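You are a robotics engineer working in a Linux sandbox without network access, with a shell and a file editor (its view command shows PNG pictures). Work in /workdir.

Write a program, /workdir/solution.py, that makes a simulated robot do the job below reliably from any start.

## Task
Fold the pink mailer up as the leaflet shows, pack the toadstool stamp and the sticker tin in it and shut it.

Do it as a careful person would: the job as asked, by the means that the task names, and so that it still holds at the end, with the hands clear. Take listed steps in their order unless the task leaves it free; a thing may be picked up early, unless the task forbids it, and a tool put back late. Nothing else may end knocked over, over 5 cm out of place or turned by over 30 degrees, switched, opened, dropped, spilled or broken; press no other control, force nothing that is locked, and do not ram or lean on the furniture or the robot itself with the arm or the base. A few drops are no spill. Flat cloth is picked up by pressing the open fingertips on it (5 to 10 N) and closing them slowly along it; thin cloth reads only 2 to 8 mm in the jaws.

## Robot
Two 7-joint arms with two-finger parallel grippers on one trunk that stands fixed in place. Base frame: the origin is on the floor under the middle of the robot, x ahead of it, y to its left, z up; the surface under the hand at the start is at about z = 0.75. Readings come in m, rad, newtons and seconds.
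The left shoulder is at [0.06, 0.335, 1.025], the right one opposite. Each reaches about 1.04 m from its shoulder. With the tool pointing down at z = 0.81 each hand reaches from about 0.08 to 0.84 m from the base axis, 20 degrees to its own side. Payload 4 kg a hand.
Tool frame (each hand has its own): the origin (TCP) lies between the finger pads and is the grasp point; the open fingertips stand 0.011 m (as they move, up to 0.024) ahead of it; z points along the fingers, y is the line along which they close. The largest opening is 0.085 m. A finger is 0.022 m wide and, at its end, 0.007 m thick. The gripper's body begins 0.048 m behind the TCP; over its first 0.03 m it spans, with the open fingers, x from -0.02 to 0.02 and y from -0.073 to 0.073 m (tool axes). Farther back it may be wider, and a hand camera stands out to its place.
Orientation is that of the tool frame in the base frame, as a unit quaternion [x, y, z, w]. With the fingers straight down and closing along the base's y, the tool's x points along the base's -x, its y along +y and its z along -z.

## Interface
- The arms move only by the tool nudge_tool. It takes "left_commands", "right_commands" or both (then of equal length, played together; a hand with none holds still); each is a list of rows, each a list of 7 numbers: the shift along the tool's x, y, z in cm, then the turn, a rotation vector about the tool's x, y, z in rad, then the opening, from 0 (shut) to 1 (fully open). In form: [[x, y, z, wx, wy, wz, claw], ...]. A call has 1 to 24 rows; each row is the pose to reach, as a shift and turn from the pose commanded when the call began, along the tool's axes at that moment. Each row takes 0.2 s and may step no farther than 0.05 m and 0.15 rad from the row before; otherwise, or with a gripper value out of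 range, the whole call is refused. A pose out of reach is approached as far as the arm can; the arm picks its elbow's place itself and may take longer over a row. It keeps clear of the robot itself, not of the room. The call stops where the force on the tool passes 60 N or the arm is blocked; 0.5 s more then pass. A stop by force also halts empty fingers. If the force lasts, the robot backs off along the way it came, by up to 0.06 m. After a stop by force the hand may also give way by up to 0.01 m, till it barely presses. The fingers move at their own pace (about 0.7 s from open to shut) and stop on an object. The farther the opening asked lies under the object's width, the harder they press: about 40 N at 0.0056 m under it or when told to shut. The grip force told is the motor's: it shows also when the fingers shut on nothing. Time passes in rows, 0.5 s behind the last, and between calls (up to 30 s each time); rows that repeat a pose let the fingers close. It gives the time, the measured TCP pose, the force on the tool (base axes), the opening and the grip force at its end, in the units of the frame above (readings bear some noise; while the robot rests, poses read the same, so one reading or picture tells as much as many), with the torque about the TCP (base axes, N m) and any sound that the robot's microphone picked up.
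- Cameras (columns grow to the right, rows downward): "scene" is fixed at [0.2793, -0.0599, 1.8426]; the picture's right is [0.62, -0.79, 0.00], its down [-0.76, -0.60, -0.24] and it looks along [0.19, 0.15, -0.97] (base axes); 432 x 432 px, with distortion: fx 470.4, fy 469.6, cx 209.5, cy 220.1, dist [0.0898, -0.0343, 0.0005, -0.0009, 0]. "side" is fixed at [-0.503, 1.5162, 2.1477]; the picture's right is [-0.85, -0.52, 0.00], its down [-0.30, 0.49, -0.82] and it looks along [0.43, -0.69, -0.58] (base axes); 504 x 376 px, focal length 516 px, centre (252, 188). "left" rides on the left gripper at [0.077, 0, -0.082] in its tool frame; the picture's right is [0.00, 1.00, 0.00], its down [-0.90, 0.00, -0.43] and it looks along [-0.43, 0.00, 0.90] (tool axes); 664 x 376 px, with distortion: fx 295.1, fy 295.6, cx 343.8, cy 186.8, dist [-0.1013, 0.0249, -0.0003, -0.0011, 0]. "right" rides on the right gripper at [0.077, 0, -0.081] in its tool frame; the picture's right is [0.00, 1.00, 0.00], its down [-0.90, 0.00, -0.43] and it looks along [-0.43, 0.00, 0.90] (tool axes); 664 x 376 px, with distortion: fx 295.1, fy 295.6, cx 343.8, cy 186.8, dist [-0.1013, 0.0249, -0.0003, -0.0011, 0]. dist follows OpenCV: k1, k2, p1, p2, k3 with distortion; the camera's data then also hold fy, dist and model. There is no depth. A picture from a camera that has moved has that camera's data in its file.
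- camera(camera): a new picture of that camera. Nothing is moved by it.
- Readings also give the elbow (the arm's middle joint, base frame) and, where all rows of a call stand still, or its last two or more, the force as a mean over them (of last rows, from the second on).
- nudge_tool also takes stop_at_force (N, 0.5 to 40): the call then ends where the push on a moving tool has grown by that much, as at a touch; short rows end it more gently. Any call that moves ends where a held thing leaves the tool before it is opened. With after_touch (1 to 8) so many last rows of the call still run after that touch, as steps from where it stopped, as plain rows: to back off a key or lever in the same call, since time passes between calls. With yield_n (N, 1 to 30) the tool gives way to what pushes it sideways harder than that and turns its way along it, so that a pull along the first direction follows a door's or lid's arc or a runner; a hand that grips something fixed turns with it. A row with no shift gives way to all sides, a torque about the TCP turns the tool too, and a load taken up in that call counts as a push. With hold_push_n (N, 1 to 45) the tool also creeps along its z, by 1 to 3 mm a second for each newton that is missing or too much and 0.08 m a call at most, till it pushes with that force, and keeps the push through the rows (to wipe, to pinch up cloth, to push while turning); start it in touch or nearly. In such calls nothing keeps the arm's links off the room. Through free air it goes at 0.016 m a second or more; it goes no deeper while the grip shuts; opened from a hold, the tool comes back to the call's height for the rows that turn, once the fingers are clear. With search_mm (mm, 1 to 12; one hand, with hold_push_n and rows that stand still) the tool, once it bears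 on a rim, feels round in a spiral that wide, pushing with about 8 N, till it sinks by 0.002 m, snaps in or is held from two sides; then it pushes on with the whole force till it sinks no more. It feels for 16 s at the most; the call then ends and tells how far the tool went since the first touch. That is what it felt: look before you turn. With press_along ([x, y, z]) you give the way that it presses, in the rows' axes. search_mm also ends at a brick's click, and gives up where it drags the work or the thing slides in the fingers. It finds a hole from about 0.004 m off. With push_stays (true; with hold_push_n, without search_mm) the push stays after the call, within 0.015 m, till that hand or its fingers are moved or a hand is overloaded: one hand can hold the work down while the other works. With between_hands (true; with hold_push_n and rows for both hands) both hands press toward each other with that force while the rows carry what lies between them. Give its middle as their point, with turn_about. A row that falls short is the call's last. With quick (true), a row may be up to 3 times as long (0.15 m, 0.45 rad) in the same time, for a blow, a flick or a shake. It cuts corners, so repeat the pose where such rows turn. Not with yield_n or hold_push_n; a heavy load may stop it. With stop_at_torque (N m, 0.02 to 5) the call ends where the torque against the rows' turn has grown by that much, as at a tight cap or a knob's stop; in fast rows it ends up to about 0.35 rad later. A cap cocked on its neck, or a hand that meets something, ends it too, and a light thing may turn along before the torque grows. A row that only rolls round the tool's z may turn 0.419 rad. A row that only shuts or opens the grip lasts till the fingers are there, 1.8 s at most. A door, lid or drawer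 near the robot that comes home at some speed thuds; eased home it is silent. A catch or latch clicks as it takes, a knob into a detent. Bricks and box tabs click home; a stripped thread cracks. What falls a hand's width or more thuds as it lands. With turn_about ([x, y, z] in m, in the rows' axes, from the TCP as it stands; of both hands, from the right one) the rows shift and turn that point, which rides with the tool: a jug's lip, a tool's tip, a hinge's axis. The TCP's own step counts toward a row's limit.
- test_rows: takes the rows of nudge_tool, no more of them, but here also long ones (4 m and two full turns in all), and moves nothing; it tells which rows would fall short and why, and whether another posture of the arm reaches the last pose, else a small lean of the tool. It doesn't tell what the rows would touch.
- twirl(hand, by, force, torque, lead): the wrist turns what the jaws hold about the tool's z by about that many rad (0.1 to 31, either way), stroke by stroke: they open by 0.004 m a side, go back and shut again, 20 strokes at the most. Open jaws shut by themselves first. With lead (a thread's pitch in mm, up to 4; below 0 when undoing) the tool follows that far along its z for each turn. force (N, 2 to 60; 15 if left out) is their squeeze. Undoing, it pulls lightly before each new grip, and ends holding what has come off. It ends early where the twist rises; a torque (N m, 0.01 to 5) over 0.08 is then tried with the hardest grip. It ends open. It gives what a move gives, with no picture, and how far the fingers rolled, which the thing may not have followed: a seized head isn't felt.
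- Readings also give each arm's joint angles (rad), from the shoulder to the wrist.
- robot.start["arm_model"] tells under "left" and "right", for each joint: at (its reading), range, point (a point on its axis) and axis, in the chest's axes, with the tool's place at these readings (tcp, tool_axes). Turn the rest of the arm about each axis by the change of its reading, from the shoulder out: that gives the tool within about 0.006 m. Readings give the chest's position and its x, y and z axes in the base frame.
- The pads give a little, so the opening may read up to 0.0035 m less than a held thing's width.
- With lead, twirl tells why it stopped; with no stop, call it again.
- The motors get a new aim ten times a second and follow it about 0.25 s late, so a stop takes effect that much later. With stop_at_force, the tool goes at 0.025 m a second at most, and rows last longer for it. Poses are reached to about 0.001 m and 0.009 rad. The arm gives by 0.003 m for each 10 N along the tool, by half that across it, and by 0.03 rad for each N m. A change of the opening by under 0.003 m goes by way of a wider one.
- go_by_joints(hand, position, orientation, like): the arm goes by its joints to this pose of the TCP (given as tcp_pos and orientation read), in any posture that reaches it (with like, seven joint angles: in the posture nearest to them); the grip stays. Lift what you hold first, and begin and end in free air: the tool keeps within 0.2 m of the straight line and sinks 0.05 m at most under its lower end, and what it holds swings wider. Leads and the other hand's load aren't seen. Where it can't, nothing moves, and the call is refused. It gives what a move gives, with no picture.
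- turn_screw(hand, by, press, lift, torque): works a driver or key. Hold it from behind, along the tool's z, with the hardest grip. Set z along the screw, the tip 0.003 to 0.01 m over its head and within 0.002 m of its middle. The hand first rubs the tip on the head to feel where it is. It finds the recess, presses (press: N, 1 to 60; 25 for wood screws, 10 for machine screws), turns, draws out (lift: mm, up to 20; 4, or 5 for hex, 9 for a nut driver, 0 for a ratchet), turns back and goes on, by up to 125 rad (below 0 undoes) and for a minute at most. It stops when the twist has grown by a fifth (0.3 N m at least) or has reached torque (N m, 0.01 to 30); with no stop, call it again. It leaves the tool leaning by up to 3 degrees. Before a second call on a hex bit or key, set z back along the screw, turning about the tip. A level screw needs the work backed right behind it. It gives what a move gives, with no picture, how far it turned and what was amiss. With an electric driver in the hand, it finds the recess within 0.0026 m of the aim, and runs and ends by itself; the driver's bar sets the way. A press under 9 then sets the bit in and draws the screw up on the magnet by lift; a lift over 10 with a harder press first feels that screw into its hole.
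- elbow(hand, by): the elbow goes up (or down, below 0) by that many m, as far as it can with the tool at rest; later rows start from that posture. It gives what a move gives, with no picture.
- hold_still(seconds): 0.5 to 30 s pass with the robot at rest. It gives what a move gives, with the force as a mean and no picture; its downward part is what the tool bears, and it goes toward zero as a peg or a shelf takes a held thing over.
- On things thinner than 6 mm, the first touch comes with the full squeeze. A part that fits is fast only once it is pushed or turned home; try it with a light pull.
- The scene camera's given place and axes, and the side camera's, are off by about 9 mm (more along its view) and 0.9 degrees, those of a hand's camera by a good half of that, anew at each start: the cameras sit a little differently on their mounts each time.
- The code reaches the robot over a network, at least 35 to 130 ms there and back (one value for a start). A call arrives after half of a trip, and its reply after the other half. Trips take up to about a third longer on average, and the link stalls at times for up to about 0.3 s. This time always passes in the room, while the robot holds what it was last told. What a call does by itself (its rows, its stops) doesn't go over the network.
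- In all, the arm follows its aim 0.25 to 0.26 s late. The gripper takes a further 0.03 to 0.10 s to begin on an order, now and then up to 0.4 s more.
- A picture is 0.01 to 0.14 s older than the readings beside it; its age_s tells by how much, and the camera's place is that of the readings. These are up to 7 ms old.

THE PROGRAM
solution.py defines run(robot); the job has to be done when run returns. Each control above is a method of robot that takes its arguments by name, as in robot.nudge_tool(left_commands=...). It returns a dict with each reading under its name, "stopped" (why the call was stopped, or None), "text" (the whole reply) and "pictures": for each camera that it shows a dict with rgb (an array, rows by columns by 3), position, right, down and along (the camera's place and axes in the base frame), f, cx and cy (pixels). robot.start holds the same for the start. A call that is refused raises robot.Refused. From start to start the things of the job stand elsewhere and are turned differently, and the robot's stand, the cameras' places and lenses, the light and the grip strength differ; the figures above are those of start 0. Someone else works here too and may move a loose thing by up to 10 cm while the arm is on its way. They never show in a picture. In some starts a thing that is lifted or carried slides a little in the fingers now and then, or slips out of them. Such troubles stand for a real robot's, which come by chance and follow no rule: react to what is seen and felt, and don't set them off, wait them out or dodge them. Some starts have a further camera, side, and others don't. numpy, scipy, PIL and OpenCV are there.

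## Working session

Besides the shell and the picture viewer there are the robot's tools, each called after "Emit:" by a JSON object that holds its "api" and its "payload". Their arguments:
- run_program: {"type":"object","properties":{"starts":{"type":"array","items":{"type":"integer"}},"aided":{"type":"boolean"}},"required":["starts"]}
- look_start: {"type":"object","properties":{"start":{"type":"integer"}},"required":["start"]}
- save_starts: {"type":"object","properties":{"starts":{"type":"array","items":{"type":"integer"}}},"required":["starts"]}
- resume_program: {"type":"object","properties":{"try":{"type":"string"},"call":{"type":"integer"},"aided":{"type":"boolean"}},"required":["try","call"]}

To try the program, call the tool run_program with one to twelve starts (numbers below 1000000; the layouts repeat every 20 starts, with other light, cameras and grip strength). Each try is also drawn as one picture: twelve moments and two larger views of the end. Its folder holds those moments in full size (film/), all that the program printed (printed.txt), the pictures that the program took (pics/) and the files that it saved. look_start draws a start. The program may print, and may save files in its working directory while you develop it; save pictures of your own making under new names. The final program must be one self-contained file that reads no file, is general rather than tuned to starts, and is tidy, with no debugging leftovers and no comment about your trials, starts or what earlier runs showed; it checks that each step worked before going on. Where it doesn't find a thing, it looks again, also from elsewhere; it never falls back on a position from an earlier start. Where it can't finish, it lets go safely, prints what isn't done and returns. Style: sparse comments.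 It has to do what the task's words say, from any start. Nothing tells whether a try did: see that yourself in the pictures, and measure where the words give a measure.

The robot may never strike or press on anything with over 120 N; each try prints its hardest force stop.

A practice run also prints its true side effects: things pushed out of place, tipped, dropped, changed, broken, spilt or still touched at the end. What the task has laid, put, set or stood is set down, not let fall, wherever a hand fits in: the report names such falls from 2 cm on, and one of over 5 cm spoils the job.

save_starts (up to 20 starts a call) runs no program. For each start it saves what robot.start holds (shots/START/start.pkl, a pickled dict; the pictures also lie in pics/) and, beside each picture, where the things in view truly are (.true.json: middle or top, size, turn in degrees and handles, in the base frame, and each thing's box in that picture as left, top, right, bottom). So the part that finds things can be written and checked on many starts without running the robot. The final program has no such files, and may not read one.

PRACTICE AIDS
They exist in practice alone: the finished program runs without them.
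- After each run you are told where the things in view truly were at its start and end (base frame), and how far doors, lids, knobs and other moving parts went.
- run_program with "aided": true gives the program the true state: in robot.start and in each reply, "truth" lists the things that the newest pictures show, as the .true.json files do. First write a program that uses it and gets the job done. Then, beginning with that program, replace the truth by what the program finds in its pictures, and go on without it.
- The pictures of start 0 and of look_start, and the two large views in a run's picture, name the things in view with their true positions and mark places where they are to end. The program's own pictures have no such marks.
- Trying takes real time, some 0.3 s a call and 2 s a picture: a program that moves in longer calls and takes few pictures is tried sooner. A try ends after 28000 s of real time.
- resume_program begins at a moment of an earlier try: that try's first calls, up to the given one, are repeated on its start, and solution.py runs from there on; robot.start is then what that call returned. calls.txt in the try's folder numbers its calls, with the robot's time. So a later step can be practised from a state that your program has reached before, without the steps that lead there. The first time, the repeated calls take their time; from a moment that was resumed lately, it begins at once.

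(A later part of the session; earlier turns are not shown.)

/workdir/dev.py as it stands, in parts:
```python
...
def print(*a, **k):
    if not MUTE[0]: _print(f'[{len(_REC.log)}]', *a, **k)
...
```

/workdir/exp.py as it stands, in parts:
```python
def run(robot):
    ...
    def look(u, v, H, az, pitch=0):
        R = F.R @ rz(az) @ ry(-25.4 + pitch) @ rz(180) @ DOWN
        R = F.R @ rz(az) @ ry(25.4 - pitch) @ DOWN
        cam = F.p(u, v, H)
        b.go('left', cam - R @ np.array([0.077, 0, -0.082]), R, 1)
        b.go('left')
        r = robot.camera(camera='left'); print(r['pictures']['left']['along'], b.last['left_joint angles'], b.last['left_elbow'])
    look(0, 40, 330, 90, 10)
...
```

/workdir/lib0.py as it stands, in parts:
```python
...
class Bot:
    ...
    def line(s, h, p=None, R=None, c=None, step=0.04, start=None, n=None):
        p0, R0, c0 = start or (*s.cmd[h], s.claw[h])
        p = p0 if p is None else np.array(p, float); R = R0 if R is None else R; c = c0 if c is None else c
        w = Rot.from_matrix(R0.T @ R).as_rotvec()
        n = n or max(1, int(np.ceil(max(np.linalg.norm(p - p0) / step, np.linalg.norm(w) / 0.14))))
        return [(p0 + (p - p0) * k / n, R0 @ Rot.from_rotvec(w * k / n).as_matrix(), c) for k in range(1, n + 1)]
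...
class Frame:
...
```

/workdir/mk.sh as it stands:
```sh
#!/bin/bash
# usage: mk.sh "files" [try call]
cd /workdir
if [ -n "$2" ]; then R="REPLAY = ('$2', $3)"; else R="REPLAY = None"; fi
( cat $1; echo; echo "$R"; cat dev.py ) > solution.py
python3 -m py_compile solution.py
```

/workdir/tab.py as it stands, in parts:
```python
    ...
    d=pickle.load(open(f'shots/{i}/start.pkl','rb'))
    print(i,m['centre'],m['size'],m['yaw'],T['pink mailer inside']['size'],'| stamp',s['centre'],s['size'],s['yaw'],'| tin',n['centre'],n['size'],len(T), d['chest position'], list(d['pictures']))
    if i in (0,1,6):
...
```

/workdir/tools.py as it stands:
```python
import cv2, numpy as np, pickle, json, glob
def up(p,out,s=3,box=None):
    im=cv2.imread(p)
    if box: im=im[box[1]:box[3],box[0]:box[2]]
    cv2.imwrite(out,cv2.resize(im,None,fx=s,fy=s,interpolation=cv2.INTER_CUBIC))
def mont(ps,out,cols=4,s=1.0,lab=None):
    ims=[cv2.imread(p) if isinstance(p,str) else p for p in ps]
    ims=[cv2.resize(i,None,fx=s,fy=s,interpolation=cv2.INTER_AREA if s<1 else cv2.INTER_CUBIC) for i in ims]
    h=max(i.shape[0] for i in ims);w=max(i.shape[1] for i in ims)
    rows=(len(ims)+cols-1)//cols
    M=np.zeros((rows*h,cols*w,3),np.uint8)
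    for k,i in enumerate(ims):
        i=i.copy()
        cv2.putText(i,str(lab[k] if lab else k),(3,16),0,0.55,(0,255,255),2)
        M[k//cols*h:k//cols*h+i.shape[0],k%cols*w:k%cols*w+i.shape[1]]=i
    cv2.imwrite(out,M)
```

```bash
cd /workdir; cat > geo.py <<'E'
import pickle, numpy as np, cv2
from scipy.spatial.transform import Rotation as Rot
from scipy.optimize import least_squares
from scipy.ndimage import map_coordinates
from lib0 import *
d=pickle.load(open('runs/015_start5/log.pkl','rb'))
P=[r['pictures']['left'] for n,k,r in d['log'] if n=='camera' and k['camera']=='left']
def proj(p,X,m):
    R=np.array([p['right'],p['down'],p['along']])
    c=(X-p['position'])@R.T
    c=Rot.from_rotvec(m[3:]).apply(c)+m[:3]
    x=c[:,0]/c[:,2];y=c[:,1]/c[:,2];r=x*x+y*y;k1,k2,p1,p2,k3=p['dist']
    s=1+k1*r+k2*r*r
    return np.stack([p['f']*(x*s+2*p1*x*y+p2*(r+2*x*x))+p['cx'],p['fy']*(y*s+p1*(r+2*y*y)+2*p2*x*y)+p['cy']],1)
F=Frame([0.426,-0.031],-92.2)
def pink(im):
    f=im.astype(np.float32)+1
    return (f[...,2]-f[...,1])/f.sum(2)
def grid(res):
    u=np.arange(-230,230,res);v=np.arange(285,-130,-res);U,V=np.meshgrid(u,v)
    return U.shape,F.o+np.stack([U.ravel(),V.ravel(),np.full(U.size,3.)],1)/1000@F.R.T
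def valid(q): return (q[:,0]>3)&(q[:,0]<660)&(q[:,1]>3)&(q[:,1]<232)
m=np.zeros(6)
for sg,res in ((5,4),(2,3),(1,2)):
    sh,X=grid(res)
    I=[cv2.GaussianBlur(np.clip(pink(p['rgb']),-0.07,0.0),(0,0),sg) for p in P]
    W=np.array([valid(proj(p,X,m)) for p in P]).astype(float)
    def f(m):
        A=np.array([map_coordinates(i,proj(p,X,m).T[::-1],order=1) for i,p in zip(I,P)])
        mu=(A*W).sum(0)/np.maximum(W.sum(0),1)
        return ((A-mu)*W).ravel()
    r=least_squares(f,m,diff_step=None,x_scale=[.001]*3+[.004]*3,max_nfev=12,loss='soft_l1',f_scale=0.01);m=r.x;print(m,r.cost)
sh,X=grid(0.25)
acc=np.zeros((*sh,3));ws=np.zeros(sh)
for p in P:
    q=proj(p,X,m);w=valid(q)/np.linalg.norm(X-p['position'],axis=1)**6
    im=cv2.remap(p['rgb'],q[:,0].reshape(sh).astype('f4'),q[:,1].reshape(sh).astype('f4'),cv2.INTER_CUBIC)
    w=w.reshape(sh);acc+=im*w[...,None];ws+=w
M=(acc/np.maximum(ws,1e-9)[...,None]).astype(np.uint8)[...,::-1].copy()
cv2.imwrite('v/mosaic.png',M)
for x in range(-220,221,20):
    cv2.line(M,((x+230)*4,0),((x+230)*4,14),(255,255,255),1);cv2.putText(M,str(x),((x+230)*4-14,28),0,0.45,(0,0,0),1)
for y in range(-120,281,20):
    cv2.line(M,(0,(285-y)*4),(14,(285-y)*4),(255,255,255),1);cv2.putText(M,str(y),(16,(285-y)*4+4),0,0.45,(0,0,0),1)
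cv2.imwrite('v/a.png',M)
E
time python3 geo.py
```

```text
[ 0.0028  0.005   0.0109 -0.0017  0.0035  0.0109] 0.03435720645674737
[ 0.0028  0.005   0.0108 -0.0016  0.0036  0.0107] 0.04284202270013575
[ 0.0028  0.005   0.0108 -0.0016  0.0034  0.0107] 0.08495083773355616
real	0m25.874s
user	0m30.444s
sys	0m3.568s
```

View /workdir/v/a.png

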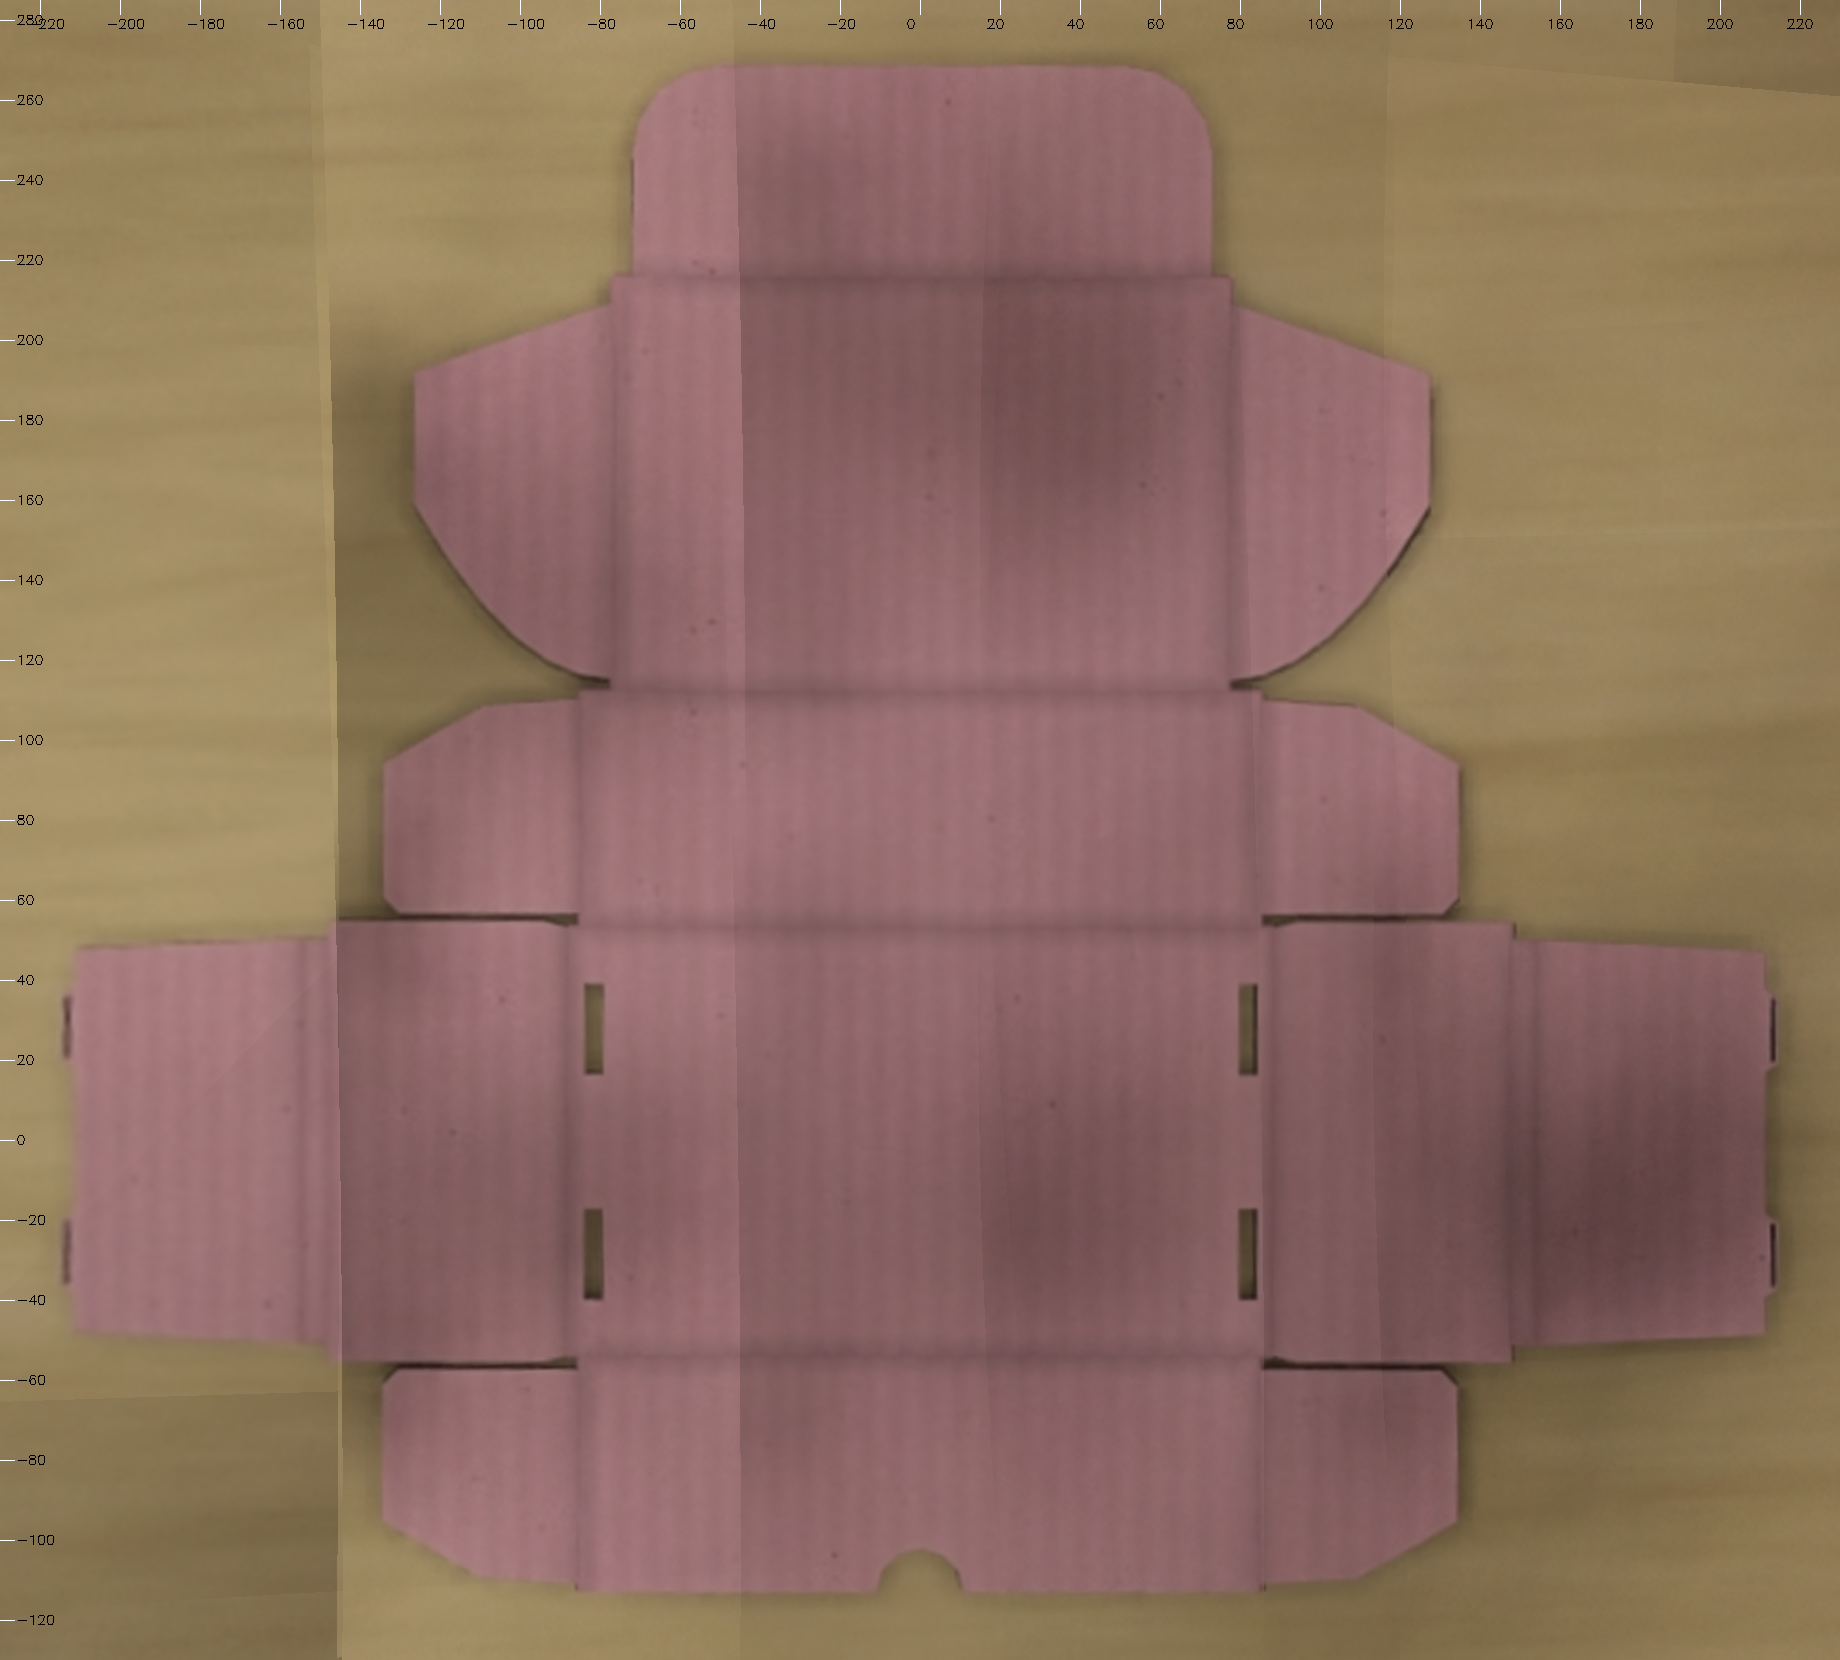

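```bash
cd /workdir
cat > top.py <<'E'
import pickle, numpy as np, cv2, json, glob
from tools import *
def proj(p,X):
    R=np.array([p['right'],p['down'],p['along']]);c=(X-p['position'])@R.T
    x=c[:,0]/c[:,2];y=c[:,1]/c[:,2];r=x*x+y*y;k1,k2,p1,p2,k3=p.get('dist',[0]*5)
    s=1+k1*r+k2*r*r
    return np.stack([p['f']*x*s+p['cx'],p.get('fy',p['f'])*y*s+p['cy']],1)
ims=[]
res=0.003
xs=np.arange(0.85,0.1,-res);ys=np.arange(0.65,-0.65,-res);Y,X=np.meshgrid(ys,xs)
for i in range(20):
    d=pickle.load(open(f'shots/{i}/start.pkl','rb'));p=d['pictures']['scene']
    q=proj(p,np.stack([X.ravel(),Y.ravel(),np.full(X.size,.75)],1)).astype('f4')
    im=cv2.remap(p['rgb'],q[:,0].reshape(X.shape),q[:,1].reshape(X.shape),cv2.INTER_LINEAR)[...,::-1].copy()
    for x in (0.2,0.7): cv2.line(im,(0,int((0.85-x)/res)),(500,int((0.85-x)/res)),(255,255,0),1)
    cv2.line(im,(int(.65/res),0),(int(.65/res),300),(255,255,0),1)
    ims.append(im)
    for f in glob.glob(f'shots/{i}/pics/*.true.json'):
        for t in json.load(open(f))['things']:
            if 'leaf' in t['name']: print(i,t['centre'],t['yaw'],end='; ')
mont(ims,'v/a.png',4)
E
python3 top.py
```

```text
6 [0.782, -0.019, 0.883] -92.0; 6 [0.782, -0.019, 0.883] -92.0; 6 [0.782, -0.019, 0.883] -92.0; 6 [0.782, -0.019, 0.883] -92.0; 17 [0.784, 0.045, 0.883] -91.0; 17 [0.784, 0.045, 0.883] -91.0; 17 [0.784, 0.045, 0.883] -91.0; 17 [0.784, 0.045, 0.883] -91.0; 
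```

View /workdir/v/a.png

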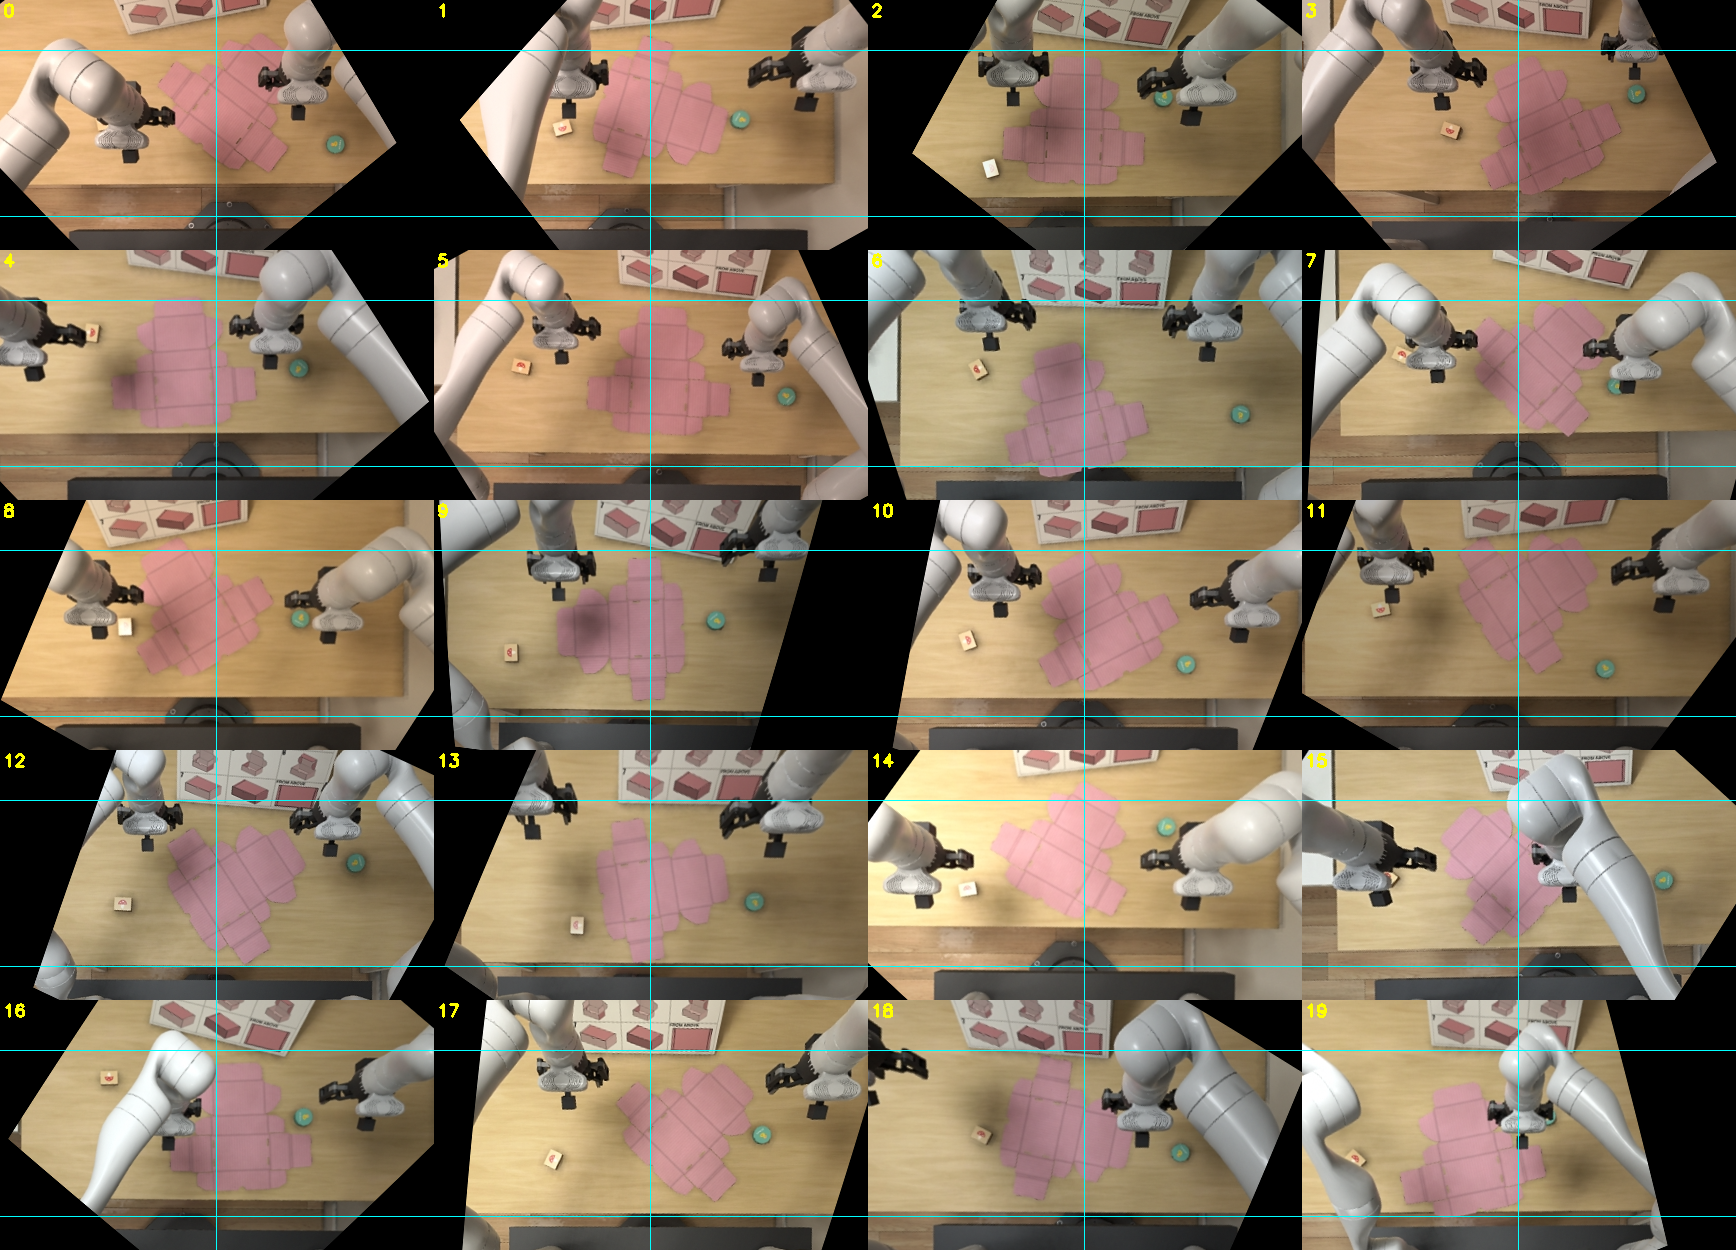

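```bash
cd /workdir
cat > core.py <<'E'
import numpy as np
import cv2
from scipy.spatial.transform import Rotation

RIGHT, LEFT = 1, -1
NAME = {RIGHT: 'right', LEFT: 'left'}
FULL_OPENING = 85.4


class Failed(Exception):
    pass


def vec(*a):
    return np.array(a, float)


def rot(axis, degrees):
    axis = np.asarray(axis, float)
    return Rotation.from_rotvec(axis / np.linalg.norm(axis) * np.radians(degrees)).as_matrix()


def cs(degrees):
    return np.cos(np.radians(degrees)), np.sin(np.radians(degrees))


U, V, W = np.eye(3)


def tip_length(opening):
    """How far the fingertips stand ahead of the TCP (mm)."""
    return np.sqrt(57.5 ** 2 - (37 - (FULL_OPENING - opening) / 2) ** 2) - 33


def attitude(out=0.0, back=0.0, azimuth=90.0):
    """Axes of a right hand leaning to +u and +v, its camera turned from +v toward -u."""
    lean = Rotation.from_rotvec(np.radians([-back, out, 0])).as_matrix()
    return lean @ rot(W, azimuth) @ np.array([V, U, -W]).T


def attitude_angles(R):
    axis = np.cross(W, -R[:, 2])
    size = np.linalg.norm(axis)
    lean = axis * np.arctan2(size, -R[2, 2]) / max(size, 1e-12)
    x = Rotation.from_rotvec(-lean).apply(R[:, 0].copy())
    azimuth = (np.degrees(np.arctan2(-x[0], x[1])) + 120) % 360 - 120
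    return vec(np.degrees(lean[1]), -np.degrees(lean[0]), azimuth)


class Pose:
    """Middle of the fingertips, tool axes and opening of a hand (mm; a left hand is mirrored)."""

    def __init__(self, at, R, opening=0.0, point=(0, 0, 0)):
        self.R = R if np.ndim(R) == 2 else attitude(*R)
        self.tip = np.asarray(at, float) - self.R @ np.asarray(point, float)
        self.opening = opening

    def moved(self, u=0.0, v=0.0, w=0.0, along=0.0, opening=None):
        return Pose(self.tip + vec(u, v, w) + along * self.R[:, 2], self.R,
                    self.opening if opening is None else opening)

    def lowest(self):
        return self.tip[2] - 11 * abs(self.R[2, 0]) - (self.opening / 2 + 7) * abs(self.R[2, 1])

    def at_height(self, w):
        return self.moved(w=w - self.lowest())


class Frame:
    """A place on the table: u to the right, v ahead (the mailer's lid side), w up, in mm."""

    def __init__(self, x, y, z, turn=0.0):
        self.origin = vec(x, y, z)
        self.turn = turn
        self.R = rot(W, turn - 90)

    def to_world(self, p):
        return self.origin + np.asarray(p, float) @ self.R.T / 1000

    def to_local(self, p):
        return (np.asarray(p, float) - self.origin) @ self.R * 1000


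class Arms:
    def __init__(self, robot, frame):
        self.robot = robot
        self.frame = frame
        self.reading = robot.start
        self.aim = {s: self.tcp(s) for s in NAME}
        self.opening = {s: min(self.width(s), FULL_OPENING) for s in NAME}
        self.heard = []
        self.lost_hold = False

    def tcp(self, s):
        return (vec(*self.reading[NAME[s] + '_tcp_pos']),
                Rotation.from_quat(self.reading[NAME[s] + '_orientation']).as_matrix())

    def width(self, s):
        return self.reading[NAME[s] + '_grip_width'] * 1000

    def force(self, s):
        f = self.reading.get(NAME[s] + '_mean force', self.reading[NAME[s] + '_force'])
        return vec(*f) @ self.frame.R * vec(s, 1, 1)

    def to_pose(self, s, p, R, opening):
        tip = self.frame.to_local(p + R[:, 2] * tip_length(opening) / 1000) * vec(s, 1, 1)
        return Pose(tip, np.diag([s, 1, 1]) @ self.frame.R.T @ R @ np.diag([1, s, 1]), opening)

    def from_pose(self, s, pose):
        R = self.frame.R @ np.diag([s, 1, 1]) @ pose.R @ np.diag([1, s, 1])
        tip = self.frame.to_world(pose.tip * vec(s, 1, 1))
        return tip - R[:, 2] * tip_length(pose.opening) / 1000, R, pose.opening

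    def aimed(self, s):
        return self.to_pose(s, *self.aim[s], self.opening[s])

    def measured(self, s):
        return self.to_pose(s, *self.tcp(s), min(self.width(s), FULL_OPENING))

    def track(self, s, poses, step=30.0, turn=7.0):
        """Rows of at most `step` mm and `turn` degrees through the poses."""
        rows, a = [], self.aimed(s)
        for b in poses:
            ea, eb = attitude_angles(a.R), attitude_angles(b.R)
            n = max(1, int(np.ceil(max(np.linalg.norm(b.tip - a.tip) / step,
                                       np.linalg.norm(eb - ea) / turn) - 1e-6)))
            for t in np.arange(1, n + 1) / n:
                between = Pose(a.tip + t * (b.tip - a.tip), ea + t * (eb - ea),
                               a.opening + t * (b.opening - a.opening))
                rows.append(self.from_pose(s, between))
            a = b
        return rows

    def commands(self, s, rows):
        p0, R0 = self.aim[s]
        return [[*map(float, (p - p0) @ R0 * 100), *map(float, Rotation.from_matrix(R0.T @ R).as_rotvec()),
                 float(np.clip(opening / FULL_OPENING, 0, 1))] for p, R, opening in rows]

    def play(self, tracks, rest=0, **options):
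        n = max(map(len, tracks.values())) + rest
        tracks = {s: t + t[-1:] * (n - len(t)) for s, t in tracks.items()}
        while n:
            m = min(n, 24)
            rows = {NAME[s] + '_commands': self.commands(s, t[:m]) for s, t in tracks.items()}
            self.reading = self.robot.nudge_tool(**rows, **options)
            for s, t in tracks.items():
                self.aim[s], self.opening[s] = t[m - 1][:2], t[m - 1][2]
            note(self)
            stopped = self.reading['stopped']
            if stopped:
                for s in tracks:
                    self.aim[s] = self.tcp(s)
                raise Failed(stopped)
            n -= m
            tracks = {s: t[m:] for s, t in tracks.items()}

    def move(self, s, *poses, step=30.0, turn=7.0, rest=0):
        self.play({s: self.track(s, poses, step, turn)}, rest)

    def move_both(self, paths, step=30.0, turn=7.0, rest=0):
        self.play({s: self.track(s, poses, step, turn) for s, poses in paths.items()}, rest)
E
cat > dbg.py <<'E'

np.set_printoptions(precision=2, suppress=True, linewidth=160)
KNOWN = ('stopped', 'text', 'time', 'tcp_pos', 'orientation', '_force', 'torque', 'grip_width', 'joint angles', 'elbow', 'chest', 'truth', 'pictures', 'joints allow', 'mean force')
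def note(a):
    for k, v in a.reading.items():
        if not any(x in k for x in KNOWN): print('  !!', k[:30], str(v)[:150])
    if a.reading['stopped']: print('  STOP', a.reading['stopped'][:120])
def truth(r):
    return {t['name'].replace('pink mailer ', ''): t for t in r.get('truth', [])}
def angles(r):
    T = truth(r); m = T.get('pink mailer')
    return (f"{m['centre']} {m['yaw']:.0f} t{m['tilt']} " if m else '') + ' '.join(f"{''.join(w[0] for w in k.split())}={t['now']:.0f}" for k, t in sorted(T.items()) if 'now' in t and abs(t['now']) > 0.9)
def true_frame(r):
    m = truth(r)['pink mailer']
    return Frame(*m['centre'][:2], 0.75, m['yaw'] + 90)
def rep(a, s, tag, joints=False):
    p = a.measured(s)
    print(tag, NAME[s][0], p.tip.round(1), 'F', a.force(s).round(1), angles(a.reading), *( [np.round(a.reading[NAME[s] + '_joint angles'], 1), a.reading[NAME[s] + '_elbow']] if joints else []))
E
cat > fold.py <<'E'


HALF_WIDTH, HALF_DEPTH, WALL, CARD = 88.3, 53.5, 59.0, 3.0
CLEAR = Pose((270, -20, 230), (10, 0, 110))


def press(arms, s, u, v, lean, depth=9.0):
    pose = Pose((u, v, 0), lean).at_height(CARD)
    arms.move(s, pose.moved(along=-110), pose.moved(along=-12))
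    arms.move(s, pose.moved(w=-depth), step=6)
    rep(arms, s, 'press', True)


def let_go(arms, s, distance=110.0):
    arms.move(s, arms.aimed(s).moved(w=14), arms.aimed(s).moved(w=14, along=-distance))


def hinged(angle, radius, depth=0.0):
    """(outward, up) of a point of a flap that has turned up by angle; depth is toward its outside."""
    c, s = cs(angle)
    return vec(radius * c + depth * s, CARD / 2 + radius * s - depth * c)


def raise_back_wall(arms, s):
    press(arms, -s, 20, -20, (30, 0, 90), 11)
    gap = 18.0
    far, near = vec(11, gap / 2 + 3.5, 0), vec(11, -gap / 2 - 3.5, 0)
    R0 = attitude(0, 0, 90)
    if (R0 @ far)[1] < 0:
        far, near = near, far
    def hand(yaw=0, roll=0, tilt=0, angle=0):
        return rot(U, angle) @ rot(V, tilt) @ rot(W, yaw) @ rot(U, roll) @ R0
    start = Pose((132, 187, -0.8), hand(6), gap, far)
    arms.move(s, start.moved(w=80), start.moved(w=8))
    arms.move(s, start, start.moved(u=-8), step=3, rest=2); rep(arms, s, 'in', True)
    arms.move(s, Pose((124, 187, 10), hand(6, 21), gap, far), step=1.2, turn=3.5, rest=2); rep(arms, s, 'roll')
    arms.move(s, Pose((124, 163.5, 1), hand(-6, 21), gap, near), step=2, turn=3, rest=2); rep(arms, s, 'yaw')
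    def under_wing(angle, tilt, roll, margin, push, opening):
        out, up = hinged(angle, 122, CARD / 2)
        return Pose((127 - push, HALF_DEPTH + out, up), hand(0, roll, tilt, angle), opening, (11, 0, -margin))
    arms.move(s, under_wing(6, 15, 8, 7, 2, gap), under_wing(12, 40, 0, 12, 1, gap), step=4, turn=5, rest=2); rep(arms, s, 'ramp', True)
    arms.move(s, *[under_wing(a, 45 + a / 8, -a * 0.45, 17, 2, 8) for a in range(20, 51, 5)], rest=2); rep(arms, s, '50', True)
    arms.move(s, *[under_wing(a, 45 + a / 8, -a * 0.45, 17, 2, 8) for a in range(55, 96, 5)], rest=2); rep(arms, s, '95', True)
    back = [under_wing(a, 45 + a / 8, -a * 0.45, 17, 2, 8) for a in range(90, 29, -10)]
    arms.move(s, *back, back[-1].moved(u=40), Pose((200, 170, 200), (20, 0, 90))); rep(arms, s, 'off', True)
    arms.robot.camera(camera='scene')
    let_go(arms, -s, 80)
    press(arms, -s, 132, -20, (35, 0, 90), 11)

    def behind(angle, radius, u=-10):
        out, up = hinged(angle, radius, CARD / 2)
        return Pose((u, HALF_DEPTH + out + 7, up), (10, 0, 90))
    def at_top(angle):
        out, up = hinged(angle, 215, CARD / 2)
        return Pose((-10, HALF_DEPTH + out + 7, up - 22), (10, 0, 90))
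    start = at_top(30)
    arms.move(s, start.moved(w=130), at_top(35).moved(w=45, v=5), at_top(35).moved(w=20)); rep(arms, s, 'top', True)
    arc = [at_top(a) for a in range(42, 91, 6)] + [behind(a, r) for a, r in ((96, 190), (103, 180), (110, 165), (118, 150), (126, 130), (133, 100))]
    arms.move(s, *arc[:9], rest=2); rep(arms, s, '90')
    arms.move(s, *arc[9:], rest=2); rep(arms, s, '133')
    low = behind(135, 50, 10)
    arms.move(s, low, step=15, rest=2); rep(arms, s, '135', True)
    for d in (10, 16, 22):
        arms.move(s, low.moved(w=-d, v=-d * 0.25), step=4, rest=2); rep(arms, s, f'down{d}')
    arms.move(s, low, *arc[:3:-1], at_top(62).moved(w=60), step=30); rep(arms, s, 'off')
    arms.robot.camera(camera='scene')
E
cat > exp.py <<'E'


def run(robot):
    arms = Arms(robot, Frame(0.426, -0.031, 0.75, -2.2))
    arms.move_both({RIGHT: [CLEAR], LEFT: [CLEAR]})
    robot.camera(camera='scene')
    raise_back_wall(arms, RIGHT)
E
./mk.sh "core.py dbg.py fold.py exp.py"; python3 -c "
from core import *
print(attitude(0,0,90), attitude(30,0,180), attitude_angles(attitude(30,-20,170)), np.linalg.det(attitude()), tip_length(0), tip_length(85.4))
print(rot(W,6)@V, rot(U,21)@V, rot(V,40)@W)"
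```

```text
[[-1.00000000e+00  2.22044605e-16  0.00000000e+00]
 [ 2.22044605e-16  1.00000000e+00  0.00000000e+00]
 [ 0.00000000e+00  0.00000000e+00 -1.00000000e+00]] [[-1.06057524e-16 -8.66025404e-01 -5.00000000e-01]
 [-1.00000000e+00  1.22464680e-16  0.00000000e+00]
 [ 6.12323400e-17  5.00000000e-01 -8.66025404e-01]] [ 30. -20. 170.] 1.0 24.216780755299396 11.014202253363628
[-0.10452846  0.9945219   0.        ] [0.         0.93358043 0.35836795] [0.64278761 0.         0.76604444]
```

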